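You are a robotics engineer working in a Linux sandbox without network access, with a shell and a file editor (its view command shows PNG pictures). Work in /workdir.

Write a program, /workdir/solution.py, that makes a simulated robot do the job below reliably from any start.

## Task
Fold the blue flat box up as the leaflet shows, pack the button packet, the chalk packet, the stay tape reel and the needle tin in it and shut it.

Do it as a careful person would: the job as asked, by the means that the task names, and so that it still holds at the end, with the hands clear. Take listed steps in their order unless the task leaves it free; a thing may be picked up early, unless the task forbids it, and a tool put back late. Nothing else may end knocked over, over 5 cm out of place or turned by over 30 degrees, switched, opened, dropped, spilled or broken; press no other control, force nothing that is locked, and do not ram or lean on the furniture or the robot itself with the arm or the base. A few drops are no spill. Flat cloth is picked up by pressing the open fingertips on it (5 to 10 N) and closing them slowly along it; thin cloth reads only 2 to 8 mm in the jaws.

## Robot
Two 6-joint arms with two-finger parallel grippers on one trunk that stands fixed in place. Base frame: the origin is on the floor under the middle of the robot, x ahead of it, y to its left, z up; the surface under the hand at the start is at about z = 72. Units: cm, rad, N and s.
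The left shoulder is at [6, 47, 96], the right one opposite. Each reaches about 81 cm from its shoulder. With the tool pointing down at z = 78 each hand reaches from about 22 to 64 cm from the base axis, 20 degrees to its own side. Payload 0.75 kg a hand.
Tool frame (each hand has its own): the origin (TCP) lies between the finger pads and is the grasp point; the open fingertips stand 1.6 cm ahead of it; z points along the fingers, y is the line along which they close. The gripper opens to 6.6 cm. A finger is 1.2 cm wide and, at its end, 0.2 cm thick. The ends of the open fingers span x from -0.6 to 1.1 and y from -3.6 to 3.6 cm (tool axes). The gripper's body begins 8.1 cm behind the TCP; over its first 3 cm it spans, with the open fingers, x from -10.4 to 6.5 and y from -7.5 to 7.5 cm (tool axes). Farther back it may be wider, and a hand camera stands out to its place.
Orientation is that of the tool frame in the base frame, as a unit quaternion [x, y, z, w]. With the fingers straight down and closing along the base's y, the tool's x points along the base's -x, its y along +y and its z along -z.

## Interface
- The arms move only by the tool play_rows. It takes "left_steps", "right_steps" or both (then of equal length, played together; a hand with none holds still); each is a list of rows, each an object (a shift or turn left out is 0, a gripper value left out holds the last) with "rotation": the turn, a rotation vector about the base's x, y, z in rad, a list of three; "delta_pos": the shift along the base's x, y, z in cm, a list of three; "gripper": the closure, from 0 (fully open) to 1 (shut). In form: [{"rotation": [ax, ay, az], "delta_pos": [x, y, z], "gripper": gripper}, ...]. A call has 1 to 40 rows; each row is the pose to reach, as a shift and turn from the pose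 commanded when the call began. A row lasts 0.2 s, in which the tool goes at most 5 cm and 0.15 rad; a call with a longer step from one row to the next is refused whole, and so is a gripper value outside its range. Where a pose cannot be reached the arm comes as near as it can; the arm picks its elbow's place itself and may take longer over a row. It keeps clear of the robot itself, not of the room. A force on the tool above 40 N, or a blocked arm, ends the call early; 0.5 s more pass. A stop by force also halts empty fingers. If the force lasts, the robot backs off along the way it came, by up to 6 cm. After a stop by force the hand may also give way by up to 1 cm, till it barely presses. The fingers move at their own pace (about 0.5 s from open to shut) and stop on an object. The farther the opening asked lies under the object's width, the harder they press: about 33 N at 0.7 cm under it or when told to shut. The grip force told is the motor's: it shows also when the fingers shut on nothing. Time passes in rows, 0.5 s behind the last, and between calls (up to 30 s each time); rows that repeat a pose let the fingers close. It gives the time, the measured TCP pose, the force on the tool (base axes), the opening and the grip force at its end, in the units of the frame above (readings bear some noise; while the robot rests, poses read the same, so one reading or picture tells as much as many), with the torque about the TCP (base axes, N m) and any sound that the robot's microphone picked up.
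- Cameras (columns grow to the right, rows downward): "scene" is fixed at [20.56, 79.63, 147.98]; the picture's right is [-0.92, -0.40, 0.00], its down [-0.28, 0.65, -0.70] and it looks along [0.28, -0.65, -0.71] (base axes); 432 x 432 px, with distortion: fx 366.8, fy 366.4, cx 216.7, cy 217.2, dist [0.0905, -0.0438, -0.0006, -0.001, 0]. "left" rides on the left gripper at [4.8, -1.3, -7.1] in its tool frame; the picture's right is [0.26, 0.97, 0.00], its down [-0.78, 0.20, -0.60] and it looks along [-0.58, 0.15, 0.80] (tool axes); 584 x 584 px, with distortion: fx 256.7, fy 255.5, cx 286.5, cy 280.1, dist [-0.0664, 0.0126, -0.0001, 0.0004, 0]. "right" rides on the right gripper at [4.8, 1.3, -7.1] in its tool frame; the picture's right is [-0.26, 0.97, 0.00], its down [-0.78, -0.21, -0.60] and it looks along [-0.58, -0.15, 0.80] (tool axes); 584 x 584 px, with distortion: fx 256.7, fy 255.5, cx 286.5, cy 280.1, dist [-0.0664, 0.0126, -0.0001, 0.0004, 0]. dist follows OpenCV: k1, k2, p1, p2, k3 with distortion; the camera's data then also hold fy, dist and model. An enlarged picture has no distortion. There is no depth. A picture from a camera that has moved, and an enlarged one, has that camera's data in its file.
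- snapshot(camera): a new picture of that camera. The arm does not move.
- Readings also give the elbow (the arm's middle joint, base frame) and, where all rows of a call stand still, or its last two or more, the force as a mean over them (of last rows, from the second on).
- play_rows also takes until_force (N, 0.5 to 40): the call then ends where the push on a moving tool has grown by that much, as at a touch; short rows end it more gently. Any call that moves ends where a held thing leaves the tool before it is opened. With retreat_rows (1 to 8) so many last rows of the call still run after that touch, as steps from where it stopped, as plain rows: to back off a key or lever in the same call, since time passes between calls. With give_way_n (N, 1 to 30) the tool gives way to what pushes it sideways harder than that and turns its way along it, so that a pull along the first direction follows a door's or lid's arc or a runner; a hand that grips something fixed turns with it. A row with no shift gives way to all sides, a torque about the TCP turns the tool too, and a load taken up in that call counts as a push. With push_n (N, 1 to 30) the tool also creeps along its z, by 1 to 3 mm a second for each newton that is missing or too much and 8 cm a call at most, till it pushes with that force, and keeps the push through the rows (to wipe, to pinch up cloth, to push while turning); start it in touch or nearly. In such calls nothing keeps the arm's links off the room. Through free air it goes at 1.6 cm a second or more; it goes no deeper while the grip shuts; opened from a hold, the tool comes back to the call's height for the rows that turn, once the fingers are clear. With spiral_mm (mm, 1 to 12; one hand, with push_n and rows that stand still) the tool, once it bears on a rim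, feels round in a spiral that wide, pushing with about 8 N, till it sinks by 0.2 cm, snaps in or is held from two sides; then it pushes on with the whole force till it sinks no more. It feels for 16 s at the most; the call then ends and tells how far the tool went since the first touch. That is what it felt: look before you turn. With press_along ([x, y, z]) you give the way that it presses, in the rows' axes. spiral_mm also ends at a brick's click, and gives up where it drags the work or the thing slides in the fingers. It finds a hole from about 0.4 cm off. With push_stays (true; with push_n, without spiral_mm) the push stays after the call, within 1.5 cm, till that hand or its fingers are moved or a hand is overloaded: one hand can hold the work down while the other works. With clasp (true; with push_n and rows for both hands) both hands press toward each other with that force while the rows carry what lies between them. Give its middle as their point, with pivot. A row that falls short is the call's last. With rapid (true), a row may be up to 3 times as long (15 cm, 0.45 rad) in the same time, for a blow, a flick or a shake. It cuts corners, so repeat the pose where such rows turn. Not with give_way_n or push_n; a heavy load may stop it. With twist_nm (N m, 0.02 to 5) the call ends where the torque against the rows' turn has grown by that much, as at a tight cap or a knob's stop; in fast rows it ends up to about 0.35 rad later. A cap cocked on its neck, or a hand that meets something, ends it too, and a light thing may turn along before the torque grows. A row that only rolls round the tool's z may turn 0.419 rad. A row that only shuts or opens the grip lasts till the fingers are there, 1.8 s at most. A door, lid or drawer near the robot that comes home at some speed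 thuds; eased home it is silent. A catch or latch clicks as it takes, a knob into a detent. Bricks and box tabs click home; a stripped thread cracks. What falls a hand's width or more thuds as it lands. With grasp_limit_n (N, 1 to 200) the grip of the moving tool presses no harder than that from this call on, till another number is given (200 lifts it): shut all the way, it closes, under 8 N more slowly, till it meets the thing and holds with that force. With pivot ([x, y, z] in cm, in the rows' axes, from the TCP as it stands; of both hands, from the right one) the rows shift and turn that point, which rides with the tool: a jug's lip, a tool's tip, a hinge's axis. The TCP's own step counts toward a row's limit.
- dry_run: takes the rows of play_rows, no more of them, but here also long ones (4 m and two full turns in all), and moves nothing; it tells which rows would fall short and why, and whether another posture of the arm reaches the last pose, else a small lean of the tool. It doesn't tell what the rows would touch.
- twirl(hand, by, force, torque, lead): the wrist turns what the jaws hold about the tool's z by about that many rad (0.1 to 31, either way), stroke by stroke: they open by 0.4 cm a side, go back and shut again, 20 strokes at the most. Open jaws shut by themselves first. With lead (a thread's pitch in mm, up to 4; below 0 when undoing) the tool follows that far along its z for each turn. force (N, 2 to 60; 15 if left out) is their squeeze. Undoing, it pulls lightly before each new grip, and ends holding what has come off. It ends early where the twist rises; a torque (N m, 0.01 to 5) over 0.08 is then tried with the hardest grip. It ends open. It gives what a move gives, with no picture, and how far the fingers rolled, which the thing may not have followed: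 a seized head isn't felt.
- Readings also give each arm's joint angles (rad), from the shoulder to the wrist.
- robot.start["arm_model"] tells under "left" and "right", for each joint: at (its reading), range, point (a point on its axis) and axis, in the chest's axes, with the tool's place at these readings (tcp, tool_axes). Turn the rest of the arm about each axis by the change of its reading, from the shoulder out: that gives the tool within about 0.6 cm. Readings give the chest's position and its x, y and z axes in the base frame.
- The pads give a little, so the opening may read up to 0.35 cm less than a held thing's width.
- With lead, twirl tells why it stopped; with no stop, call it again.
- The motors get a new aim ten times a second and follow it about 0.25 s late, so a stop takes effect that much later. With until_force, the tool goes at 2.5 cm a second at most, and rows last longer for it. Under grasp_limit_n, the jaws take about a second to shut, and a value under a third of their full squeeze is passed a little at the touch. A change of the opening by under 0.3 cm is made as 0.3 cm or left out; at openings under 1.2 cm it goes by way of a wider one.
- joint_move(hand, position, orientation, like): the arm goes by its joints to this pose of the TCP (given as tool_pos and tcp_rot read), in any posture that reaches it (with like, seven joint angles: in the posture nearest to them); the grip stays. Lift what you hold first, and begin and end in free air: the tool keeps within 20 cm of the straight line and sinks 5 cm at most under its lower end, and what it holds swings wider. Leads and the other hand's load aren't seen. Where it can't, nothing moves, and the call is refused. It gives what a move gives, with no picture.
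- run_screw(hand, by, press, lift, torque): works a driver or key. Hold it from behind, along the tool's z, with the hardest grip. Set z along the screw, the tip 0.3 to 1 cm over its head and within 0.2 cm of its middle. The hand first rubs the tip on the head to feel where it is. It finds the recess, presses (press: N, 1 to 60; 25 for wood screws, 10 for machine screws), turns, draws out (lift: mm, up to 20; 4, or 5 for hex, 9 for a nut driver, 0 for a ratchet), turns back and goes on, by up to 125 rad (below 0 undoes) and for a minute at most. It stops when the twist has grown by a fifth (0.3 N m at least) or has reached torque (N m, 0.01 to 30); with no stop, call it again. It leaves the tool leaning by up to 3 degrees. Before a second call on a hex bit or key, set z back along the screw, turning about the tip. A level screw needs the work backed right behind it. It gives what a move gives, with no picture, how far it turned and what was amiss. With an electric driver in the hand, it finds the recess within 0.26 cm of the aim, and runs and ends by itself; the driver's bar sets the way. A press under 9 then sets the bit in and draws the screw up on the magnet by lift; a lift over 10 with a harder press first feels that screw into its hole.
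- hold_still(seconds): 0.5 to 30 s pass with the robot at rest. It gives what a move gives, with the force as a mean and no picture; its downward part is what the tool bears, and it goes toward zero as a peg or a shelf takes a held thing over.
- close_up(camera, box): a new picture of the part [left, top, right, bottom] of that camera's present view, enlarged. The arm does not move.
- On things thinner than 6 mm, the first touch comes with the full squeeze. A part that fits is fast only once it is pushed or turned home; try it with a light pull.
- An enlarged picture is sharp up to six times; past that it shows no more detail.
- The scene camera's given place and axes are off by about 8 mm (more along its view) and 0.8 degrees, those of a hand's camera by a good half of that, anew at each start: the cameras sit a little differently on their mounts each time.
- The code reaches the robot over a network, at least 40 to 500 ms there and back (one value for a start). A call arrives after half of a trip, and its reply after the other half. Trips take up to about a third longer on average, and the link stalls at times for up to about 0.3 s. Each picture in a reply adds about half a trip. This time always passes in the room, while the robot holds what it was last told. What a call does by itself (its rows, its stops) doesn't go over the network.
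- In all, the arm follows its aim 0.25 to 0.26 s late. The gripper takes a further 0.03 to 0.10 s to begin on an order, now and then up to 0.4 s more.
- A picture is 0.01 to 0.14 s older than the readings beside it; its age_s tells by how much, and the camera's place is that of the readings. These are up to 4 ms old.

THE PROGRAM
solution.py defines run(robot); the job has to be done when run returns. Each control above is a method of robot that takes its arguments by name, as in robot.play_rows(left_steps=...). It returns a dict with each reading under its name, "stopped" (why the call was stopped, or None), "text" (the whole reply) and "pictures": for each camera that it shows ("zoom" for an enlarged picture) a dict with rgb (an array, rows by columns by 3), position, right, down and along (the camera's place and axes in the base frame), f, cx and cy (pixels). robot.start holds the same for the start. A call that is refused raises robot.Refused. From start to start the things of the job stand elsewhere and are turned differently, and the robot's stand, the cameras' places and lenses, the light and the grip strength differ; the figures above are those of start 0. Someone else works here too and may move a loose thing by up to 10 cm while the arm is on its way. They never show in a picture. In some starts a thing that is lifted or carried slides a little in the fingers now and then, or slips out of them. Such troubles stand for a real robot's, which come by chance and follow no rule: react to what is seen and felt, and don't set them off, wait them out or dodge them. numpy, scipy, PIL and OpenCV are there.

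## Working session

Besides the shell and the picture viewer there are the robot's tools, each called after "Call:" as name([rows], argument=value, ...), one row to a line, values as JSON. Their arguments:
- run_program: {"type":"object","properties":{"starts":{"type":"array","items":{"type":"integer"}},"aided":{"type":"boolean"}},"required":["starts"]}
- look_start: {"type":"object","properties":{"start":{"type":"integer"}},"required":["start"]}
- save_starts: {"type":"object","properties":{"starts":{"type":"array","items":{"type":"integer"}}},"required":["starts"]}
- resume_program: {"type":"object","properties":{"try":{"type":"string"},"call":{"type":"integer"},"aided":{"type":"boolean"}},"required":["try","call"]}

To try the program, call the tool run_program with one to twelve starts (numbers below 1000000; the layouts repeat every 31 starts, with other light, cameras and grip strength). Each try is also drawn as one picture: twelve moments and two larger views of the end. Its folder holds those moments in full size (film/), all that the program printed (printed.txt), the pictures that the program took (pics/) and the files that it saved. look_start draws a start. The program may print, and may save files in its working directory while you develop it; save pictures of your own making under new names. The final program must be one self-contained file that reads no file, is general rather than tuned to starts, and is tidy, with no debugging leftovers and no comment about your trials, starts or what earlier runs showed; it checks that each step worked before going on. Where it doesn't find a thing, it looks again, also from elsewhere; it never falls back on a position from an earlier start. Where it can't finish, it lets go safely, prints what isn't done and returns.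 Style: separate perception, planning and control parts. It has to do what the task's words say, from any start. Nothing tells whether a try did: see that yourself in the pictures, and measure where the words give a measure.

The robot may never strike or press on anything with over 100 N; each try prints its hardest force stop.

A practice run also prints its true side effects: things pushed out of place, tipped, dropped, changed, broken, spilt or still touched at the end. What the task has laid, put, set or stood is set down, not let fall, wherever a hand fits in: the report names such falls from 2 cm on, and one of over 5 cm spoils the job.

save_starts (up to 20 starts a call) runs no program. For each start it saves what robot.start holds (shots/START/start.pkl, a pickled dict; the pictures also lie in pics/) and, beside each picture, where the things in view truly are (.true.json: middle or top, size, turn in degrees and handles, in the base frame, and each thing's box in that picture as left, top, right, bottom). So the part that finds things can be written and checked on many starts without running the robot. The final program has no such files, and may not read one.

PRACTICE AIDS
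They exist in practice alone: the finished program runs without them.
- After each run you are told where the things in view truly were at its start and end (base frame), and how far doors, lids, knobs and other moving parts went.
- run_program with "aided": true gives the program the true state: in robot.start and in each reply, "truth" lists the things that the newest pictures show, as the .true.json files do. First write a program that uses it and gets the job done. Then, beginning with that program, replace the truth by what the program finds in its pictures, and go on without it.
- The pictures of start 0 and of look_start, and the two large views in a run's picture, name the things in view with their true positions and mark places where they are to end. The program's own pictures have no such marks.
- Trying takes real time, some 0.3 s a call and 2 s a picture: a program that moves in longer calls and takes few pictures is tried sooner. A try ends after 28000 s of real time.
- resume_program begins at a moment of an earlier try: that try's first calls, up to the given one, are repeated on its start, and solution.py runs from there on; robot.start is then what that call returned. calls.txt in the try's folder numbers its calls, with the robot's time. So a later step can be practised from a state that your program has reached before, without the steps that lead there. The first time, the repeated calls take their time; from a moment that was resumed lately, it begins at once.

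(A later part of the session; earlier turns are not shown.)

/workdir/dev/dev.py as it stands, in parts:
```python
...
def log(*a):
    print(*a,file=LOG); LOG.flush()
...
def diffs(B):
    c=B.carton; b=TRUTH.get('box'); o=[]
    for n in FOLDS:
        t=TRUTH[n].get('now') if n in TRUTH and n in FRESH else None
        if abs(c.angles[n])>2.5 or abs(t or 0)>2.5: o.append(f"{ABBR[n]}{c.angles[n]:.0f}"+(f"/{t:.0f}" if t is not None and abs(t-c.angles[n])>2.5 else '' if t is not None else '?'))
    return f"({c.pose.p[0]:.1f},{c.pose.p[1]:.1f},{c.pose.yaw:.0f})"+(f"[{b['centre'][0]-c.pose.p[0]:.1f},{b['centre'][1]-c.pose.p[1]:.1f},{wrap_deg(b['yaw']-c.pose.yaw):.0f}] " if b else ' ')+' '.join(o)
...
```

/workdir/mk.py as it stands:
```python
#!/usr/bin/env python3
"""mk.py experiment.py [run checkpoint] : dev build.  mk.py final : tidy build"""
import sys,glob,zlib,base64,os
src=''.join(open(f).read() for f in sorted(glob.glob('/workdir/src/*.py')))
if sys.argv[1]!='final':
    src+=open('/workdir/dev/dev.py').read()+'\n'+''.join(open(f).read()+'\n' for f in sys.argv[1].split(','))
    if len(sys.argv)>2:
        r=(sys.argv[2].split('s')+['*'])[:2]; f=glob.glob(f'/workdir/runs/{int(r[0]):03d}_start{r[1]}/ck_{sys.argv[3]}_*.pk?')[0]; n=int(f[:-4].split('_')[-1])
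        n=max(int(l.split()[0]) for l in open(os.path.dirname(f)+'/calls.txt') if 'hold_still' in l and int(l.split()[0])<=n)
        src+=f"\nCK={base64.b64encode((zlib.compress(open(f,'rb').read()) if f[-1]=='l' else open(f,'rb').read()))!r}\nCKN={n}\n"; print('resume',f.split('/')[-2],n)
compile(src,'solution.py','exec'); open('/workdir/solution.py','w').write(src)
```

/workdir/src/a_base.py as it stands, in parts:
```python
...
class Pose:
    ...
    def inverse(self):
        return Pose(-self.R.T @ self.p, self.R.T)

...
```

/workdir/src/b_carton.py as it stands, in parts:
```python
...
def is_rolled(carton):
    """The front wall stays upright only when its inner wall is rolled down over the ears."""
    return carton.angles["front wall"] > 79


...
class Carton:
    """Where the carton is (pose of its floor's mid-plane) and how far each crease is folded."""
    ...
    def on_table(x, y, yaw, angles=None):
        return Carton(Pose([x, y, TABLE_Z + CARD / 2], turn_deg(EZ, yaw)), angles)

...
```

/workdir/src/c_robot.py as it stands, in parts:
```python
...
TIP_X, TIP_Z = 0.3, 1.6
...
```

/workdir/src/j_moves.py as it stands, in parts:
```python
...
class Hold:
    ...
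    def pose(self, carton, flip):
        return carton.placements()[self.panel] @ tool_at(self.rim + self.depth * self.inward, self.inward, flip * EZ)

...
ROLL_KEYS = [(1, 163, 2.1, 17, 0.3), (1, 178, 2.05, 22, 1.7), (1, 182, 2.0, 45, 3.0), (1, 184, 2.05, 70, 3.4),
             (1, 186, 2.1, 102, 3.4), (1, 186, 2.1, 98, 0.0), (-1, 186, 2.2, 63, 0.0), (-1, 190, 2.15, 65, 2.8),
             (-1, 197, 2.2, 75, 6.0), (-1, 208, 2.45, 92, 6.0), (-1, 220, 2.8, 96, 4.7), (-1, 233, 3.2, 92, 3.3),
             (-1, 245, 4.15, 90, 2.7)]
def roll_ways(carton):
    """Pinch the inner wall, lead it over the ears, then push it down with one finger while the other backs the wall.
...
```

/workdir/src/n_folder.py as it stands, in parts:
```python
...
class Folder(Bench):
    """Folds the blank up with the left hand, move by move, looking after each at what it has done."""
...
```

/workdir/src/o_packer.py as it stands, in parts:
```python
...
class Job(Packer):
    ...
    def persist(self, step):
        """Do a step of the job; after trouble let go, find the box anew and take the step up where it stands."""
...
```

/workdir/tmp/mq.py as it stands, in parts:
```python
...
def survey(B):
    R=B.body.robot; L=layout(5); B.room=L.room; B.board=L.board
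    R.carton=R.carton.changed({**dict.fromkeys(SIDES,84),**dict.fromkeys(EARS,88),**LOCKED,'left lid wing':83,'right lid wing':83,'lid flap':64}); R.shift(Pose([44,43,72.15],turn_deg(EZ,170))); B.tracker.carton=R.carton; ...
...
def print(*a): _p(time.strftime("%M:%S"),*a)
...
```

```bash
cd /workdir; cat > dev/rollx.py <<EOF
V={'mid':list(ROLL_KEYS),
   'deepish':[(1,162,1.7,18,0.3),(1,177,1.65,23,1.9),(1,181,1.6,45,3.3),(1,183,1.65,70,3.8),(1,185,1.7,103,3.8),(1,185,1.7,99,0.0),(-1,185,1.8,64,0.0),(-1,189,1.75,66,2.8),(-1,197,1.8,76,5.8),(-1,212,2.1,92,5.8),(-1,224,2.6,96,4.6),(-1,236,3.1,92,3.3),(-1,245,4.15,90,2.7)]}
ORDER=['mid','deepish']
EARS=[e for e in EARS if 'front' in e]
_roll=Folder.roll; _clamp=Folder.clamp; _next=next_move; NR=[0]
def next_move(*a):
    ROLL_KEYS[:]=V[ORDER[NR[0]%2]]; return _next(*a)
def roll(B,arm,way):
    name=ORDER[NR[0]%2]; NR[0]+=1; log('VARIANT',name); B.partial=NR[0]<2
    if B.partial: way.keys=way.keys[:10]
    _roll(B,arm,way)
def clamp(B,arm,way):
    if getattr(B,'partial',0): B.partial=0; raise Mishap
    _clamp(B,arm,way)
Folder.roll=roll; Folder.clamp=clamp
T0=$(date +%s)
STOP[0]=lambda B,move: is_rolled(B.carton) or NR[0]>=3 or time.time()-T0>1500
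def experiment(B):
    log('began',round(time.time()-T0))
    if time.time()-T0>500: return
    if int(B.body.readings['left_tool_pos'][0]*100+.5)%3==0: ORDER.reverse()
    B.survey(); log(diffs(B)); B.persist(B.fold)
_run=run
def run(robot):
    _run(robot); raise SystemError('end of the roll experiment')
EOF
./mk.py dev/pk.py,dev/rollx.py; cat > tmp/chk15.py <<'EOF'
import sys,glob,pickle
src=''.join(open(f).read() for f in sorted(glob.glob('/workdir/src/*.py')))
exec(src)
c=Carton.on_table(35,35,-40,{'front wall':48,'wall top':48,'inner wall':1,'left side':85,'right side':85})
for w in roll_ways(c)[:1]:
    I=c.pose.inverse()
    for p in w.poses[-16:]+w.pushes: print((I@p)([TIP_X,0,TIP_Z]).round(2), round(np.degrees(np.arcsin(-p.R[2,2]))))
    print([ (k[0],k[1].round(2)) for k in w.keys], w.opening, w.hold.depth)
EOF
python3 tmp/chk15.py; sed -n '/def roll(self/,/def squeeze/p' src/n_folder.py; nproc
```

```text
[-0.   -6.02  6.29] 33
[ 0.   -5.39  6.03] 25
[-0.   -4.81  5.7 ] 17
[-0.   -2.81  5.7 ] 17
[-0.   -2.42  4.45] 22
[-0.   -1.7   4.02] 45
[-0.   -1.11  4.42] 70
[-0.   -0.99  5.27] 78
[-0.   -2.66  4.91] 82
[-0.   -2.56  4.9 ] 63
[ 0.   -3.88  5.33] 65
[-0.   -5.49  5.21] 75
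[-0.   -5.49  3.76] 88
[-0.   -4.81  2.91] 84
[ 0.   -4.31  2.27] 88
[ 0.   -4.16  1.05] 90
[-0.   -4.48  5.7 ] 17
[ 0.   -4.14  5.7 ] 17
[-0.   -3.81  5.7 ] 17
[ 0.   -3.48  5.7 ] 17
[ 0.   -3.14  5.7 ] 17
[-0.   -2.81  5.7 ] 17
[(1, array([-2.55,  5.85])), (1, array([-2.67,  5.24])), (1, array([-2.64,  5.08])), (1, array([-2.69,  5.  ])), (1, array([-2.74,  4.91])), (1, array([-2.74,  4.91])), (-1, array([-2.84,  4.9 ])), (-1, array([-2.79,  4.74])), (-1, array([-2.81,  4.43])), (-1, array([-2.91,  3.87])), (-1, array([-2.93,  3.15])), (-1, array([-2.74,  2.32])), (-1, array([-2.59,  1.05]))] 2.0 2.3699999999999988
    def roll(self, arm, way):
        self.body.clicks = self.tries["press", "wall top"] = self.tries["squeeze", "inner wall"] = 0
        self.take(arm, way)
        self.lead(arm, way)
        self.shove(arm, way.pushes, 15)
        self.play(arm, [arm.loaded(arm.force / 2)] * 2)
        poses, lift = way.pushes, 0.0
        for last, (finger, *key) in zip(way.keys, way.keys[1:]):
            (_, height), elevation, opening = key
            if elevation < 50:
                way.crease = way.crease.shifted((arm.pose.p - poses[-1].p) * [1, 1, 0])
            count = int(max(abs(elevation - last[2]) / 6, abs(opening - last[3]) / 0.4, 2)) + 1
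            rows = list(zip(*(np.linspace(a, b, count + 1)[1:] for a, b in zip(last[1:], key))))
            rows += rows[-1:] * 2
            poses = [fork_pose(way.crease, way.flip, finger, *row).shifted(lift * EZ) for row in rows]
            self.play(arm, poses, [row[-1] for row in rows])
            if opening == 0 and arm.opening > 0.12:
                raise Mishap
            changing_fingers = height > 4 and elevation > 60 and opening < 4
            lift = np.clip(lift + (arm.force[2] - 14) / 40, -0.25, 0.5) if changing_fingers else 0.0
            if finger < 0 and elevation > 80:
                lift = arm.loaded(max(0.0, arm.force[2] - 7) * EZ).p[2] - arm.pose.p[2]
        self.clamp(arm, way)

    def squeeze(self, arm, way):
2
```

```bash
cd /workdir; sed -i "s/^T0=.*/T0=$(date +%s)/; s/T0>1500/T0>1560/" dev/rollx.py; ./mk.py dev/pk.py,dev/rollx.py; tail -14 solution.py
```

```text
    if getattr(B,'partial',0): B.partial=0; raise Mishap
    _clamp(B,arm,way)
Folder.roll=roll; Folder.clamp=clamp
T0=1798804290
STOP[0]=lambda B,move: is_rolled(B.carton) or NR[0]>=3 or time.time()-T0>1560
def experiment(B):
    log('began',round(time.time()-T0))
    if time.time()-T0>500: return
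    if int(B.body.readings['left_tool_pos'][0]*100+.5)%3==0: ORDER.reverse()
    B.survey(); log(diffs(B)); B.persist(B.fold)
_run=run
def run(robot):
    _run(robot); raise SystemError('end of the roll experiment')
```

Call:
run_program(starts=[23,97,98,64,21,22,74,63,71,68], aided=true)

```text
start 23: the program crashed; ended at 929 s after 488 calls; force stops 0; side effects: none; picture: runs/091_start23/film.png
truly, at the start (base frame, cm): blue flat box middle [35.6, 14.9, 72.1], turned -69.0 degrees; button packet middle [33.0, -17.6, 73.6], turned -166.0 degrees; blue flat box inside top [35.8, 14.9, 72.3], turned -69.0 degrees; chalk packet middle [26.6, -28.0, 73.6], turned -166.0 degrees; stay tape reel middle [24.6, -19.6, 73.6], turned -166.0 degrees; needle tin middle [35.0, -26.0, 73.6], turned -166.0 degrees; trimmings board middle [29.8, -22.8, 72.4], turned -166.0 degrees; blue flat box front wall middle [26.5, 11.4, 72.1], turned to -0.0 degrees (shut 90.0, open 0.0); blue flat box right side middle [39.7, 4.1, 72.1], turned to 0.0 degrees (shut 90.0, open 0.0); blue flat box wall top middle [24.0, 10.5, 72.1], turned to -0.0 degrees (shut 90.0, open 0.0); blue flat box right front ear middle [30.4, 0.6, 72.1], turned to -0.0 degrees (shut 90.0, open 0.0); blue flat box inner wall middle [21.5, 9.5, 72.1], turned to 0.0 degrees (shut 90.0, open 0.0); blue flat box back wall middle [44.8, 18.3, 72.1], turned to -0.0 degrees (shut 90.0, open 0.0); blue flat box left side middle [31.6, 25.6, 72.1], turned to 0.0 degrees (shut 90.0, open 0.0); blue flat box right back ear middle [48.8, 7.5, 72.1], turned to 0.0 degrees (shut 90.0, open 0.0); blue flat box left front ear middle [22.2, 22.1, 72.1], turned to -0.0 degrees (shut 90.0, open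 0.0)
truly, at the end (base frame, cm): blue flat box middle [36.7, 24.4, 72.2], turned -180.0 degrees; button packet middle [33.0, -17.6, 73.6], turned -166.0 degrees; blue flat box inside top [36.7, 24.2, 72.3], turned -180.0 degrees; chalk packet middle [26.6, -28.0, 73.6], turned -166.0 degrees; stay tape reel middle [24.6, -19.6, 73.6], turned -166.0 degrees; needle tin middle [35.0, -26.0, 73.6], turned -166.0 degrees; blue flat box wall top middle [36.6, 31.5, 76.9], turned to 78.5 degrees (shut 90.0, open 0.0); blue flat box inner wall middle [36.6, 31.1, 74.7], turned to 100.4 degrees (shut 90.0, open 0.0); blue flat box front wall middle [36.6, 31.8, 74.5], turned to 89.5 degrees (shut 90.0, open 0.0); blue flat box left front ear middle [42.9, 31.5, 74.6], turned to 89.6 degrees (shut 90.0, open 0.0); blue flat box right front ear middle [30.4, 31.4, 74.6], turned to 89.6 degrees (shut 90.0, open 0.0); blue flat box left side middle [45.9, 24.4, 74.5], turned to 88.7 degrees (shut 90.0, open 0.0); blue flat box right side middle [27.5, 24.3, 74.5], turned to 88.7 degrees (shut 90.0, open 0.0); blue flat box left back ear middle [46.0, 14.7, 74.5], turned to -0.9 degrees (shut 90.0, open 0.0); blue flat box back wall middle [36.7, 14.6, 72.2], turned to -0.1 degrees (shut 90.0, open 0.0); blue flat box right back ear middle [27.5, 14.6, 74.5], turned to -0.9 degrees (shut 90.0, open 0.0)
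truly, parts that move: blue flat box front wall turns from 90 (shut) to 0 (open) degrees: -0 at the start, -0 to 92.4 on the way, 89.5 at the end; blue flat box right side turns from 90 (shut) to 0 (open) degrees: 0 at the start, 0 to 139.5 on the way, 88.7 at the end; blue flat box wall top turns from 90 (shut) to 0 (open) degrees: -0 at the start, -0.1 to 97.5 on the way, 78.5 at the end; blue flat box right front ear turns from 90 (shut) to 0 (open) degrees: -0 at the start, -6.8 to 147.1 on the way, 89.6 at the end; blue flat box inner wall turns from 90 (shut) to 0 (open) degrees: 0 at the start, -1.4 to 107 on the way, 100.4 at the end; blue flat box back wall turns from 90 (shut) to 0 (open) degrees: -0 at the start, -1.5 to 1.8 on the way, -0.1 at the end; blue flat box left side turns from 90 (shut) to 0 (open) degrees: 0 at the start, 0 to 139.8 on the way, 88.7 at the end; blue flat box right back ear turns from 90 (shut) to 0 (open) degrees: 0 at the start, -7.1 to 0 on the way, -0.9 at the end
Traceback (most recent call last):
  File "solution.py", line 2949, in run
    _run(robot); raise SystemError('end of the roll experiment')
                 ^^^^^^^^^^^^^^^^^^^^^^^^^^^^^^^^^^^^^^^^^^^^^^^
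SystemError: end of the roll experiment

start 97: the program crashed; ended at 683 s after 365 calls; force stops 0; side effects: none; picture: runs/091_start97/film.png
truly, at the start (base frame, cm): blue flat box middle [34.9, 21.0, 72.1], turned 29.0 degrees; button packet middle [26.9, -7.4, 73.6], turned -75.0 degrees; blue flat box inside top [34.9, 21.1, 72.3], turned 29.0 degrees; chalk packet middle [37.4, -13.4, 73.6], turned -75.0 degrees; stay tape reel middle [29.2, -15.7, 73.6], turned -75.0 degrees; needle tin middle [35.2, -5.1, 73.6], turned -75.0 degrees; trimmings board middle [32.2, -10.4, 72.4], turned -75.0 degrees; blue flat box front wall middle [39.7, 12.4, 72.1], turned to -0.0 degrees (shut 90.0, open 0.0); blue flat box wall top middle [41.0, 10.1, 72.1], turned to -0.0 degrees (shut 90.0, open 0.0); blue flat box right side middle [45.0, 26.6, 72.1], turned to 0.0 degrees (shut 90.0, open 0.0); blue flat box back wall middle [30.2, 29.5, 72.1], turned to -0.0 degrees (shut 90.0, open 0.0); blue flat box left side middle [24.9, 15.3, 72.1], turned to 0.0 degrees (shut 90.0, open 0.0); blue flat box inner wall middle [42.3, 7.8, 72.1], turned to 0.0 degrees (shut 90.0, open 0.0); blue flat box right front ear middle [49.9, 17.9, 72.1], turned to -0.0 degrees (shut 90.0, open 0.0); blue flat box left front ear middle [29.8, 6.6, 72.1], turned to -0.0 degrees (shut 90.0, open 0.0); blue flat box right back ear middle [40.2, 35.1, 72.1], turned to 0.0 degrees (shut 90.0, open 0.0)
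truly, at the end (base frame, cm): blue flat box middle [33.1, 33.3, 72.2], turned -168.0 degrees; button packet middle [26.9, -7.4, 73.6], turned -75.0 degrees; blue flat box inside top [33.1, 33.1, 72.3], turned -168.0 degrees; chalk packet middle [37.4, -13.4, 73.6], turned -75.0 degrees; stay tape reel middle [29.2, -15.7, 73.6], turned -75.0 degrees; needle tin middle [35.2, -5.1, 73.6], turned -75.0 degrees; blue flat box right back ear middle [26.1, 21.9, 74.5], turned to -0.9 degrees (shut 90.0, open 0.0); blue flat box back wall middle [35.1, 23.7, 72.2], turned to 0.0 degrees (shut 90.0, open 0.0); blue flat box right side middle [24.1, 31.4, 74.5], turned to 88.8 degrees (shut 90.0, open 0.0); blue flat box left back ear middle [44.2, 25.7, 74.5], turned to -1.0 degrees (shut 90.0, open 0.0); blue flat box wall top middle [31.6, 40.3, 76.9], turned to 79.9 degrees (shut 90.0, open 0.0); blue flat box left side middle [42.1, 35.2, 74.5], turned to 88.8 degrees (shut 90.0, open 0.0); blue flat box inner wall middle [31.7, 39.9, 74.7], turned to 99.1 degrees (shut 90.0, open 0.0); blue flat box front wall middle [31.5, 40.6, 74.5], turned to 89.5 degrees (shut 90.0, open 0.0); blue flat box right front ear middle [25.5, 38.9, 74.6], turned to 89.6 degrees (shut 90.0, open 0.0); blue flat box left front ear middle [37.7, 41.6, 74.6], turned to 89.6 degrees (shut 90.0, open 0.0)
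truly, parts that move: blue flat box front wall turns from 90 (shut) to 0 (open) degrees: -0 at the start, -0 to 91.6 on the way, 89.5 at the end; blue flat box wall top turns from 90 (shut) to 0 (open) degrees: -0 at the start, -0 to 97.6 on the way, 79.9 at the end; blue flat box right side turns from 90 (shut) to 0 (open) degrees: 0 at the start, 0 to 140.3 on the way, 88.8 at the end; blue flat box back wall turns from 90 (shut) to 0 (open) degrees: -0 at the start, -1.2 to 0.7 on the way, 0 at the end; blue flat box left side turns from 90 (shut) to 0 (open) degrees: 0 at the start, 0 to 141 on the way, 88.8 at the end; blue flat box inner wall turns from 90 (shut) to 0 (open) degrees: 0 at the start, -2 to 107.1 on the way, 99.1 at the end; blue flat box right front ear turns from 90 (shut) to 0 (open) degrees: -0 at the start, -8.7 to 152.2 on the way, 89.6 at the end; blue flat box left front ear turns from 90 (shut) to 0 (open) degrees: -0 at the start, -10.2 to 149.3 on the way, 89.6 at the end
Traceback (most recent call last):
  File "solution.py", line 2949, in run
    _run(robot); raise SystemError('end of the roll experiment')
                 ^^^^^^^^^^^^^^^^^^^^^^^^^^^^^^^^^^^^^^^^^^^^^^^
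SystemError: end of the roll experiment

start 98: the program crashed; ended at 707 s after 365 calls; force stops 0; side effects: none; picture: runs/091_start98/film.png
truly, at the start (base frame, cm): blue flat box middle [42.1, 18.7, 72.1], turned -25.0 degrees; button packet middle [38.5, -17.8, 73.6], turned -119.0 degrees; blue flat box inside top [42.2, 18.8, 72.3], turned -25.0 degrees; chalk packet middle [41.8, -29.6, 73.6], turned -119.0 degrees; stay tape reel middle [34.3, -25.3, 73.6], turned -119.0 degrees; needle tin middle [46.0, -22.1, 73.6], turned -119.0 degrees; blue flat box wall top middle [36.9, 7.3, 72.1], turned to -0.0 degrees (shut 90.0, open 0.0); blue flat box inner wall middle [35.8, 4.9, 72.1], turned to 0.0 degrees (shut 90.0, open 0.0); blue flat box front wall middle [38.1, 9.8, 72.1], turned to -0.0 degrees (shut 90.0, open 0.0); blue flat box left front ear middle [27.5, 14.4, 72.1], turned to -0.0 degrees (shut 90.0, open 0.0); trimmings board middle [40.1, -23.7, 72.4], turned -119.0 degrees; blue flat box right front ear middle [48.4, 4.8, 72.1], turned to -0.0 degrees (shut 90.0, open 0.0); blue flat box left side middle [31.6, 23.5, 72.1], turned to 0.0 degrees (shut 90.0, open 0.0); blue flat box right side middle [52.6, 13.9, 72.1], turned to 0.0 degrees (shut 90.0, open 0.0); blue flat box back wall middle [46.2, 27.6, 72.1], turned to -0.0 degrees (shut 90.0, open 0.0); blue flat box left back ear middle [35.7, 32.3, 72.1], turned to 0.0 degrees (shut 90.0, open 0.0)
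truly, at the end (base frame, cm): blue flat box middle [34.5, 35.4, 72.2], turned -165.0 degrees; button packet middle [38.5, -17.8, 73.6], turned -119.0 degrees; blue flat box inside top [34.5, 35.2, 72.3], turned -165.0 degrees; chalk packet middle [41.8, -29.6, 73.6], turned -119.0 degrees; stay tape reel middle [34.3, -25.3, 73.6], turned -119.0 degrees; needle tin middle [46.0, -22.1, 73.6], turned -119.0 degrees; blue flat box right back ear middle [28.1, 23.6, 74.5], turned to -0.9 degrees (shut 90.0, open 0.0); blue flat box right side middle [25.6, 33.0, 74.5], turned to 88.8 degrees (shut 90.0, open 0.0); blue flat box back wall middle [37.0, 25.9, 72.2], turned to -0.0 degrees (shut 90.0, open 0.0); blue flat box wall top middle [32.6, 42.2, 76.9], turned to 79.4 degrees (shut 90.0, open 0.0); blue flat box inner wall middle [32.7, 41.9, 74.7], turned to 99.5 degrees (shut 90.0, open 0.0); blue flat box right front ear middle [26.6, 40.6, 74.6], turned to 89.6 degrees (shut 90.0, open 0.0); blue flat box left back ear middle [46.0, 28.4, 74.5], turned to -1.0 degrees (shut 90.0, open 0.0); blue flat box front wall middle [32.5, 42.6, 74.5], turned to 89.5 degrees (shut 90.0, open 0.0); blue flat box left side middle [43.4, 37.8, 74.5], turned to 88.8 degrees (shut 90.0, open 0.0); blue flat box left front ear middle [38.7, 43.9, 74.6], turned to 89.6 degrees (shut 90.0, open 0.0)
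truly, parts that move: blue flat box wall top turns from 90 (shut) to 0 (open) degrees: -0 at the start, -0 to 97.7 on the way, 79.4 at the end; blue flat box inner wall turns from 90 (shut) to 0 (open) degrees: 0 at the start, 0 to 107.1 on the way, 99.5 at the end; blue flat box front wall turns from 90 (shut) to 0 (open) degrees: -0 at the start, -0 to 91.9 on the way, 89.5 at the end; blue flat box left front ear turns from 90 (shut) to 0 (open) degrees: -0 at the start, -10.3 to 148.8 on the way, 89.6 at the end; blue flat box right front ear turns from 90 (shut) to 0 (open) degrees: -0 at the start, -8.9 to 148.3 on the way, 89.6 at the end; blue flat box left side turns from 90 (shut) to 0 (open) degrees: 0 at the start, 0 to 141.1 on the way, 88.8 at the end; blue flat box right side turns from 90 (shut) to 0 (open) degrees: 0 at the start, 0 to 140.4 on the way, 88.8 at the end; blue flat box back wall turns from 90 (shut) to 0 (open) degrees: -0 at the start, -1.5 to 1.4 on the way, -0 at the end
Traceback (most recent call last):
  File "solution.py", line 2949, in run
    _run(robot); raise SystemError('end of the roll experiment')
                 ^^^^^^^^^^^^^^^^^^^^^^^^^^^^^^^^^^^^^^^^^^^^^^^
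SystemError: end of the roll experiment

start 64: the program crashed; ended at 825 s after 406 calls; force stops 0; side effects: none; picture: runs/091_start64/film.png
truly, at the start (base frame, cm): blue flat box middle [41.8, 26.8, 72.1], turned -20.0 degrees; button packet middle [40.3, -6.9, 73.6], turned -167.0 degrees; blue flat box inside top [41.8, 26.9, 72.3], turned -20.0 degrees; chalk packet middle [33.9, -17.3, 73.6], turned -167.0 degrees; stay tape reel middle [31.9, -8.9, 73.6], turned -167.0 degrees; needle tin middle [42.3, -15.3, 73.6], turned -167.0 degrees; trimmings board middle [37.1, -12.1, 72.4], turned -167.0 degrees; blue flat box inner wall middle [36.6, 12.6, 72.1], turned to 0.0 degrees (shut 90.0, open 0.0); blue flat box wall top middle [37.5, 15.0, 72.1], turned to -0.0 degrees (shut 90.0, open 0.0); blue flat box front wall middle [38.4, 17.6, 72.1], turned to -0.0 degrees (shut 90.0, open 0.0); blue flat box left front ear middle [27.6, 21.3, 72.1], turned to -0.0 degrees (shut 90.0, open 0.0); blue flat box right front ear middle [49.2, 13.5, 72.1], turned to -0.0 degrees (shut 90.0, open 0.0); blue flat box left side middle [30.9, 30.7, 72.1], turned to 0.0 degrees (shut 90.0, open 0.0); blue flat box right side middle [52.6, 22.9, 72.1], turned to 0.0 degrees (shut 90.0, open 0.0); blue flat box back wall middle [45.1, 36.0, 72.1], turned to -0.0 degrees (shut 90.0, open 0.0); blue flat box left back ear middle [34.2, 39.8, 72.1], turned to 0.0 degrees (shut 90.0, open 0.0)
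truly, at the end (base frame, cm): blue flat box middle [32.8, 35.2, 72.2], turned -166.0 degrees; button packet middle [40.3, -6.9, 73.6], turned -167.0 degrees; blue flat box inside top [32.8, 35.1, 72.3], turned -166.0 degrees; chalk packet middle [33.9, -17.3, 73.6], turned -167.0 degrees; stay tape reel middle [31.9, -8.9, 73.6], turned -167.0 degrees; needle tin middle [42.3, -15.3, 73.6], turned -167.0 degrees; blue flat box right back ear middle [26.1, 23.6, 74.5], turned to -1.0 degrees (shut 90.0, open 0.0); blue flat box back wall middle [35.1, 25.7, 72.2], turned to 0.0 degrees (shut 90.0, open 0.0); blue flat box right side middle [23.9, 33.0, 74.5], turned to 88.8 degrees (shut 90.0, open 0.0); blue flat box wall top middle [31.1, 42.1, 76.9], turned to 79.2 degrees (shut 90.0, open 0.0); blue flat box left back ear middle [44.1, 28.0, 74.5], turned to -0.9 degrees (shut 90.0, open 0.0); blue flat box left side middle [41.7, 37.4, 74.5], turned to 88.8 degrees (shut 90.0, open 0.0); blue flat box inner wall middle [31.2, 41.8, 74.7], turned to 99.8 degrees (shut 90.0, open 0.0); blue flat box front wall middle [31.0, 42.4, 74.5], turned to 89.5 degrees (shut 90.0, open 0.0); blue flat box right front ear middle [25.0, 40.6, 74.6], turned to 89.6 degrees (shut 90.0, open 0.0); blue flat box lid middle [37.3, 16.8, 72.2], turned to -0.0 degrees (shut 90.0, open 0.0)
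truly, parts that move: blue flat box inner wall turns from 90 (shut) to 0 (open) degrees: 0 at the start, -1.1 to 107.7 on the way, 99.8 at the end; blue flat box wall top turns from 90 (shut) to 0 (open) degrees: -0 at the start, -0 to 97.7 on the way, 79.2 at the end; blue flat box front wall turns from 90 (shut) to 0 (open) degrees: -0 at the start, -0 to 92.3 on the way, 89.5 at the end; blue flat box left front ear turns from 90 (shut) to 0 (open) degrees: -0 at the start, -9.3 to 150.1 on the way, 89.6 at the end; blue flat box right front ear turns from 90 (shut) to 0 (open) degrees: -0 at the start, -9.2 to 149.1 on the way, 89.6 at the end; blue flat box left side turns from 90 (shut) to 0 (open) degrees: 0 at the start, 0 to 140.6 on the way, 88.8 at the end; blue flat box right side turns from 90 (shut) to 0 (open) degrees: 0 at the start, 0 to 140.6 on the way, 88.8 at the end; blue flat box back wall turns from 90 (shut) to 0 (open) degrees: -0 at the start, -1.7 to 1.2 on the way, 0 at the end
Traceback (most recent call last):
  File "solution.py", line 2949, in run
    _run(robot); raise SystemError('end of the roll experiment')
                 ^^^^^^^^^^^^^^^^^^^^^^^^^^^^^^^^^^^^^^^^^^^^^^^
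SystemError: end of the roll experiment

start 21: the program crashed; ended at 853 s after 438 calls; force stops 0; side effects: none; picture: runs/091_start21/film.png
truly, at the start (base frame, cm): blue flat box middle [38.4, 33.6, 72.1], turned -4.0 degrees; button packet middle [47.8, -8.1, 73.6], turned 58.0 degrees; blue flat box inside top [38.5, 33.8, 72.3], turned -4.0 degrees; chalk packet middle [45.0, 3.7, 73.6], turned 58.0 degrees; stay tape reel middle [52.3, -0.8, 73.6], turned 58.0 degrees; needle tin middle [40.5, -3.6, 73.6], turned 58.0 degrees; trimmings board middle [46.4, -2.2, 72.4], turned 58.0 degrees; blue flat box front wall middle [37.7, 23.9, 72.1], turned to -0.0 degrees (shut 90.0, open 0.0); blue flat box left side middle [27.0, 34.5, 72.1], turned to 0.0 degrees (shut 90.0, open 0.0); blue flat box left front ear middle [26.2, 24.5, 72.1], turned to -0.0 degrees (shut 90.0, open 0.0); blue flat box wall top middle [37.5, 21.2, 72.1], turned to -0.0 degrees (shut 90.0, open 0.0); blue flat box inner wall middle [37.3, 18.5, 72.1], turned to 0.0 degrees (shut 90.0, open 0.0); blue flat box back wall middle [39.2, 43.4, 72.1], turned to -0.0 degrees (shut 90.0, open 0.0); blue flat box left back ear middle [27.7, 44.1, 72.1], turned to 0.0 degrees (shut 90.0, open 0.0); blue flat box right side middle [49.9, 32.8, 72.1], turned to 0.0 degrees (shut 90.0, open 0.0); blue flat box right front ear middle [49.2, 22.8, 72.1], turned to -0.0 degrees (shut 90.0, open 0.0)
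truly, at the end (base frame, cm): blue flat box middle [44.6, 43.4, 72.2], turned 151.0 degrees; button packet middle [47.8, -8.1, 73.6], turned 58.0 degrees; blue flat box inside top [44.6, 43.2, 72.3], turned 151.0 degrees; chalk packet middle [45.0, 3.7, 73.6], turned 58.0 degrees; stay tape reel middle [52.3, -0.8, 73.6], turned 58.0 degrees; needle tin middle [40.5, -3.6, 73.6], turned 58.0 degrees; blue flat box left side middle [52.7, 38.9, 74.5], turned to 88.8 degrees (shut 90.0, open 0.0); blue flat box left back ear middle [48.0, 30.4, 74.5], turned to -0.9 degrees (shut 90.0, open 0.0); blue flat box wall top middle [48.1, 49.6, 76.9], turned to 80.1 degrees (shut 90.0, open 0.0); blue flat box back wall middle [39.9, 34.8, 72.2], turned to -0.0 degrees (shut 90.0, open 0.0); blue flat box inner wall middle [47.9, 49.3, 74.7], turned to 98.9 degrees (shut 90.0, open 0.0); blue flat box left front ear middle [53.6, 46.5, 74.6], turned to 89.6 degrees (shut 90.0, open 0.0); blue flat box front wall middle [48.2, 49.9, 74.5], turned to 89.5 degrees (shut 90.0, open 0.0); blue flat box right side middle [36.6, 47.8, 74.5], turned to 88.8 degrees (shut 90.0, open 0.0); blue flat box right back ear middle [31.8, 39.3, 74.5], turned to -0.9 degrees (shut 90.0, open 0.0); blue flat box right front ear middle [42.6, 52.6, 74.6], turned to 89.6 degrees (shut 90.0, open 0.0)
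truly, parts that move: blue flat box front wall turns from 90 (shut) to 0 (open) degrees: -0 at the start, -0 to 92 on the way, 89.5 at the end; blue flat box left side turns from 90 (shut) to 0 (open) degrees: 0 at the start, 0 to 140.2 on the way, 88.8 at the end; blue flat box left front ear turns from 90 (shut) to 0 (open) degrees: -0 at the start, -8.4 to 149 on the way, 89.6 at the end; blue flat box wall top turns from 90 (shut) to 0 (open) degrees: -0 at the start, -0.1 to 96.9 on the way, 80.1 at the end; blue flat box inner wall turns from 90 (shut) to 0 (open) degrees: 0 at the start, -2.7 to 104.7 on the way, 98.9 at the end; blue flat box back wall turns from 90 (shut) to 0 (open) degrees: -0 at the start, -1.3 to 1.5 on the way, -0 at the end; blue flat box left back ear turns from 90 (shut) to 0 (open) degrees: 0 at the start, -8.7 to 0 on the way, -0.9 at the end; blue flat box right side turns from 90 (shut) to 0 (open) degrees: 0 at the start, 0 to 140 on the way, 88.8 at the end
Traceback (most recent call last):
  File "solution.py", line 2949, in run
    _run(robot); raise SystemError('end of the roll experiment')
                 ^^^^^^^^^^^^^^^^^^^^^^^^^^^^^^^^^^^^^^^^^^^^^^^
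SystemError: end of the roll experiment

start 22: the program crashed; ended at 861 s after 502 calls; force stops 1, the hardest at 40 N; side effects: none; picture: runs/091_start22/film.png
truly, at the start (base frame, cm): blue flat box middle [38.2, 23.4, 72.1], turned -79.0 degrees; button packet middle [48.8, -7.5, 73.6], turned 143.0 degrees; blue flat box inside top [38.4, 23.4, 72.3], turned -79.0 degrees; chalk packet middle [36.8, -9.2, 73.6], turned 143.0 degrees; stay tape reel middle [42.0, -2.4, 73.6], turned 143.0 degrees; needle tin middle [43.7, -14.4, 73.6], turned 143.0 degrees; blue flat box back wall middle [47.8, 25.3, 72.1], turned to -0.0 degrees (shut 90.0, open 0.0); blue flat box right side middle [40.4, 12.1, 72.1], turned to 0.0 degrees (shut 90.0, open 0.0); blue flat box front wall middle [28.6, 21.6, 72.1], turned to -0.0 degrees (shut 90.0, open 0.0); blue flat box right back ear middle [50.0, 14.0, 72.1], turned to 0.0 degrees (shut 90.0, open 0.0); blue flat box wall top middle [26.0, 21.0, 72.1], turned to -0.0 degrees (shut 90.0, open 0.0); blue flat box left side middle [36.1, 34.7, 72.1], turned to 0.0 degrees (shut 90.0, open 0.0); blue flat box right front ear middle [30.6, 10.2, 72.1], turned to -0.0 degrees (shut 90.0, open 0.0); blue flat box inner wall middle [23.4, 20.5, 72.1], turned to 0.0 degrees (shut 90.0, open 0.0); blue flat box left back ear middle [45.6, 36.5, 72.1], turned to 0.0 degrees (shut 90.0, open 0.0); blue flat box left front ear middle [26.2, 32.8, 72.1], turned to -0.0 degrees (shut 90.0, open 0.0)
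truly, at the end (base frame, cm): blue flat box middle [41.1, 40.6, 72.2], turned -8.0 degrees; button packet middle [48.8, -7.5, 73.6], turned 143.0 degrees; blue flat box inside top [41.1, 40.8, 72.3], turned -8.0 degrees; chalk packet middle [36.8, -9.2, 73.6], turned 143.0 degrees; stay tape reel middle [42.0, -2.4, 73.6], turned 143.0 degrees; needle tin middle [43.7, -14.4, 73.6], turned 143.0 degrees; blue flat box wall top middle [40.1, 33.6, 76.9], turned to 80.2 degrees (shut 90.0, open 0.0); blue flat box inner wall middle [40.2, 33.9, 74.7], turned to 98.8 degrees (shut 90.0, open 0.0); blue flat box front wall middle [40.1, 33.2, 74.5], turned to 89.5 degrees (shut 90.0, open 0.0); blue flat box right front ear middle [46.3, 32.7, 74.6], turned to 89.6 degrees (shut 90.0, open 0.0); blue flat box left front ear middle [33.9, 34.4, 74.6], turned to 89.6 degrees (shut 90.0, open 0.0); blue flat box right side middle [50.2, 39.3, 74.5], turned to 88.8 degrees (shut 90.0, open 0.0); blue flat box left side middle [32.0, 41.8, 74.5], turned to 88.8 degrees (shut 90.0, open 0.0); blue flat box back wall middle [42.4, 50.3, 72.2], turned to -0.0 degrees (shut 90.0, open 0.0); blue flat box right back ear middle [51.6, 49.0, 74.5], turned to -0.9 degrees (shut 90.0, open 0.0); blue flat box left back ear middle [33.3, 51.5, 74.5], turned to -0.9 degrees (shut 90.0, open 0.0)
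truly, parts that move: blue flat box back wall turns from 90 (shut) to 0 (open) degrees: -0 at the start, -1.4 to 0.7 on the way, -0 at the end; blue flat box right side turns from 90 (shut) to 0 (open) degrees: 0 at the start, 0 to 139.8 on the way, 88.8 at the end; blue flat box front wall turns from 90 (shut) to 0 (open) degrees: -0 at the start, -0 to 92.4 on the way, 89.5 at the end; blue flat box right back ear turns from 90 (shut) to 0 (open) degrees: 0 at the start, -7.8 to 0.2 on the way, -0.9 at the end; blue flat box wall top turns from 90 (shut) to 0 (open) degrees: -0 at the start, -0.1 to 98.1 on the way, 80.2 at the end; blue flat box left side turns from 90 (shut) to 0 (open) degrees: 0 at the start, 0 to 140.5 on the way, 88.8 at the end; blue flat box right front ear turns from 90 (shut) to 0 (open) degrees: -0 at the start, -7.5 to 150.8 on the way, 89.6 at the end; blue flat box inner wall turns from 90 (shut) to 0 (open) degrees: 0 at the start, -0.1 to 107.2 on the way, 98.8 at the end
Traceback (most recent call last):
  File "solution.py", line 2949, in run
    _run(robot); raise SystemError('end of the roll experiment')
                 ^^^^^^^^^^^^^^^^^^^^^^^^^^^^^^^^^^^^^^^^^^^^^^^
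SystemError: end of the roll experiment

start 74: the program crashed; ended at 847 s after 435 calls; force stops 0; side effects: none; picture: runs/091_start74/film.png
truly, at the start (base frame, cm): blue flat box middle [27.1, 32.8, 72.1], turned -71.0 degrees; button packet middle [26.9, 8.6, 73.6], turned -101.0 degrees; blue flat box inside top [27.3, 32.9, 72.3], turned -71.0 degrees; chalk packet middle [33.7, -1.4, 73.6], turned -101.0 degrees; stay tape reel middle [25.3, 0.2, 73.6], turned -101.0 degrees; needle tin middle [35.3, 7.0, 73.6], turned -101.0 degrees; trimmings board middle [30.3, 3.6, 72.4], turned -101.0 degrees; blue flat box right front ear middle [21.5, 18.7, 72.1], turned to -0.0 degrees (shut 90.0, open 0.0); blue flat box right side middle [31.0, 22.0, 72.1], turned to 0.0 degrees (shut 90.0, open 0.0); blue flat box back wall middle [36.3, 36.1, 72.1], turned to -0.0 degrees (shut 90.0, open 0.0); blue flat box right back ear middle [40.1, 25.2, 72.1], turned to 0.0 degrees (shut 90.0, open 0.0); blue flat box left back ear middle [32.5, 46.9, 72.1], turned to 0.0 degrees (shut 90.0, open 0.0); blue flat box left side middle [23.3, 43.7, 72.1], turned to 0.0 degrees (shut 90.0, open 0.0); blue flat box lid middle [45.1, 39.2, 72.1], turned to -0.0 degrees (shut 90.0, open 0.0); blue flat box front wall middle [17.9, 29.6, 72.1], turned to -0.0 degrees (shut 90.0, open 0.0); blue flat box left lid wing middle [41.9, 49.2, 72.1], turned to 0.0 degrees (shut 90.0, open 0.0)
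truly, at the end (base frame, cm): blue flat box middle [38.6, 42.8, 72.2], turned -34.0 degrees; button packet middle [26.9, 8.6, 73.6], turned -101.0 degrees; blue flat box inside top [38.7, 43.0, 72.3], turned -34.0 degrees; chalk packet middle [33.7, -1.4, 73.6], turned -101.0 degrees; stay tape reel middle [25.3, 0.2, 73.6], turned -101.0 degrees; needle tin middle [35.3, 7.0, 73.6], turned -101.0 degrees; blue flat box right back ear middle [51.7, 45.6, 74.5], turned to -1.2 degrees (shut 90.0, open 0.0); blue flat box back wall middle [44.1, 50.9, 72.2], turned to -0.0 degrees (shut 90.0, open 0.0); blue flat box right side middle [46.2, 37.6, 74.5], turned to 88.8 degrees (shut 90.0, open 0.0); blue flat box wall top middle [34.6, 37.0, 76.9], turned to 79.4 degrees (shut 90.0, open 0.0); blue flat box left back ear middle [36.5, 56.1, 74.5], turned to -1.0 degrees (shut 90.0, open 0.0); blue flat box left side middle [31.0, 48.0, 74.5], turned to 88.8 degrees (shut 90.0, open 0.0); blue flat box inner wall middle [34.8, 37.3, 74.7], turned to 99.6 degrees (shut 90.0, open 0.0); blue flat box front wall middle [34.4, 36.7, 74.5], turned to 89.5 degrees (shut 90.0, open 0.0); blue flat box right front ear middle [39.7, 33.4, 74.6], turned to 89.6 degrees (shut 90.0, open 0.0); blue flat box lid middle [49.3, 58.5, 72.1], turned to 0.0 degrees (shut 90.0, open 0.0)
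truly, parts that move: blue flat box right front ear turns from 90 (shut) to 0 (open) degrees: -0 at the start, -9.9 to 150 on the way, 89.6 at the end; blue flat box right side turns from 90 (shut) to 0 (open) degrees: 0 at the start, 0 to 140.9 on the way, 88.8 at the end; blue flat box back wall turns from 90 (shut) to 0 (open) degrees: -0 at the start, -1.3 to 0.7 on the way, -0 at the end; blue flat box right back ear turns from 90 (shut) to 0 (open) degrees: 0 at the start, -10.2 to 0 on the way, -1.2 at the end; blue flat box left back ear turns from 90 (shut) to 0 (open) degrees: 0 at the start, -8.7 to 0.2 on the way, -1 at the end; blue flat box left side turns from 90 (shut) to 0 (open) degrees: 0 at the start, 0 to 140.2 on the way, 88.8 at the end; blue flat box lid turns from 90 (shut) to 0 (open) degrees: -0 at the start, -0 to -0 on the way, 0 at the end; blue flat box front wall turns from 90 (shut) to 0 (open) degrees: -0 at the start, -0 to 92.1 on the way, 89.5 at the end
Traceback (most recent call last):
  File "solution.py", line 2949, in run
    _run(robot); raise SystemError('end of the roll experiment')
                 ^^^^^^^^^^^^^^^^^^^^^^^^^^^^^^^^^^^^^^^^^^^^^^^
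SystemError: end of the roll experiment

start 63: the program crashed; ended at 895 s after 400 calls; force stops 0; side effects: none; picture: runs/091_start63/film.png
truly, at the start (base frame, cm): blue flat box middle [29.0, 11.5, 72.1], turned -90.0 degrees; button packet middle [34.9, -15.9, 73.6], turned -68.0 degrees; blue flat box inside top [29.2, 11.5, 72.3], turned -90.0 degrees; chalk packet middle [46.1, -20.7, 73.6], turned -68.0 degrees; stay tape reel middle [38.1, -23.9, 73.6], turned -68.0 degrees; needle tin middle [42.9, -12.7, 73.6], turned -68.0 degrees; trimmings board middle [40.5, -18.3, 72.4], turned -68.0 degrees; blue flat box back wall middle [38.8, 11.6, 72.1], turned to -0.0 degrees (shut 90.0, open 0.0); blue flat box left side middle [28.9, 23.1, 72.1], turned to 0.0 degrees (shut 90.0, open 0.0); blue flat box left back ear middle [38.7, 23.1, 72.1], turned to 0.0 degrees (shut 90.0, open 0.0); blue flat box right side middle [29.0, 0.0, 72.1], turned to 0.0 degrees (shut 90.0, open 0.0); blue flat box right back ear middle [38.7, 0.1, 72.1], turned to 0.0 degrees (shut 90.0, open 0.0); blue flat box front wall middle [19.2, 11.5, 72.1], turned to -0.0 degrees (shut 90.0, open 0.0); blue flat box lid middle [48.0, 11.6, 72.1], turned to -0.0 degrees (shut 90.0, open 0.0); blue flat box wall top middle [16.5, 11.5, 72.1], turned to -0.0 degrees (shut 90.0, open 0.0); blue flat box left lid wing middle [48.3, 22.1, 72.1], turned to 0.0 degrees (shut 90.0, open 0.0)
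truly, at the end (base frame, cm): blue flat box middle [43.9, 42.3, 72.1], turned 149.0 degrees; button packet middle [34.9, -15.9, 73.6], turned -68.0 degrees; blue flat box inside top [43.9, 42.2, 72.3], turned 149.0 degrees; chalk packet middle [46.1, -20.7, 73.6], turned -68.0 degrees; stay tape reel middle [38.1, -23.9, 73.6], turned -68.0 degrees; needle tin middle [42.9, -12.7, 73.6], turned -68.0 degrees; blue flat box left back ear middle [46.8, 29.3, 74.5], turned to -0.3 degrees (shut 90.0, open 0.0); blue flat box left side middle [51.8, 37.6, 74.5], turned to 89.5 degrees (shut 90.0, open 0.0); blue flat box wall top middle [47.6, 48.4, 76.9], turned to 80.5 degrees (shut 90.0, open 0.0); blue flat box back wall middle [38.9, 34.0, 72.1], turned to 0.0 degrees (shut 90.0, open 0.0); blue flat box inner wall middle [47.4, 48.1, 74.6], turned to 98.5 degrees (shut 90.0, open 0.0); blue flat box left front ear middle [52.9, 45.2, 74.5], turned to 89.6 degrees (shut 90.0, open 0.0); blue flat box front wall middle [47.8, 48.7, 74.5], turned to 89.5 degrees (shut 90.0, open 0.0); blue flat box right back ear middle [31.0, 38.8, 74.5], turned to -1.2 degrees (shut 90.0, open 0.0); blue flat box right side middle [36.1, 47.1, 74.5], turned to 89.6 degrees (shut 90.0, open 0.0); blue flat box right front ear middle [42.2, 51.6, 74.5], turned to 89.6 degrees (shut 90.0, open 0.0)
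truly, parts that move: blue flat box back wall turns from 90 (shut) to 0 (open) degrees: -0 at the start, -1.2 to 1.6 on the way, 0 at the end; blue flat box left side turns from 90 (shut) to 0 (open) degrees: 0 at the start, 0 to 140.3 on the way, 89.5 at the end; blue flat box left back ear turns from 90 (shut) to 0 (open) degrees: 0 at the start, -9 to 0 on the way, -0.3 at the end; blue flat box right side turns from 90 (shut) to 0 (open) degrees: 0 at the start, 0 to 141.8 on the way, 89.6 at the end; blue flat box right back ear turns from 90 (shut) to 0 (open) degrees: 0 at the start, -12.1 to 0 on the way, -1.2 at the end; blue flat box front wall turns from 90 (shut) to 0 (open) degrees: -0 at the start, -0.1 to 92.3 on the way, 89.5 at the end; blue flat box lid turns from 90 (shut) to 0 (open) degrees: -0 at the start, -0.2 to 0.3 on the way, -0.2 at the end; blue flat box wall top turns from 90 (shut) to 0 (open) degrees: -0 at the start, -0 to 98 on the way, 80.5 at the end
Traceback (most recent call last):
  File "solution.py", line 2949, in run
    _run(robot); raise SystemError('end of the roll experiment')
                 ^^^^^^^^^^^^^^^^^^^^^^^^^^^^^^^^^^^^^^^^^^^^^^^
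SystemError: end of the roll experiment

start 71: the program crashed; ended at 801 s after 365 calls; force stops 0; side effects: none; picture: runs/091_start71/film.png
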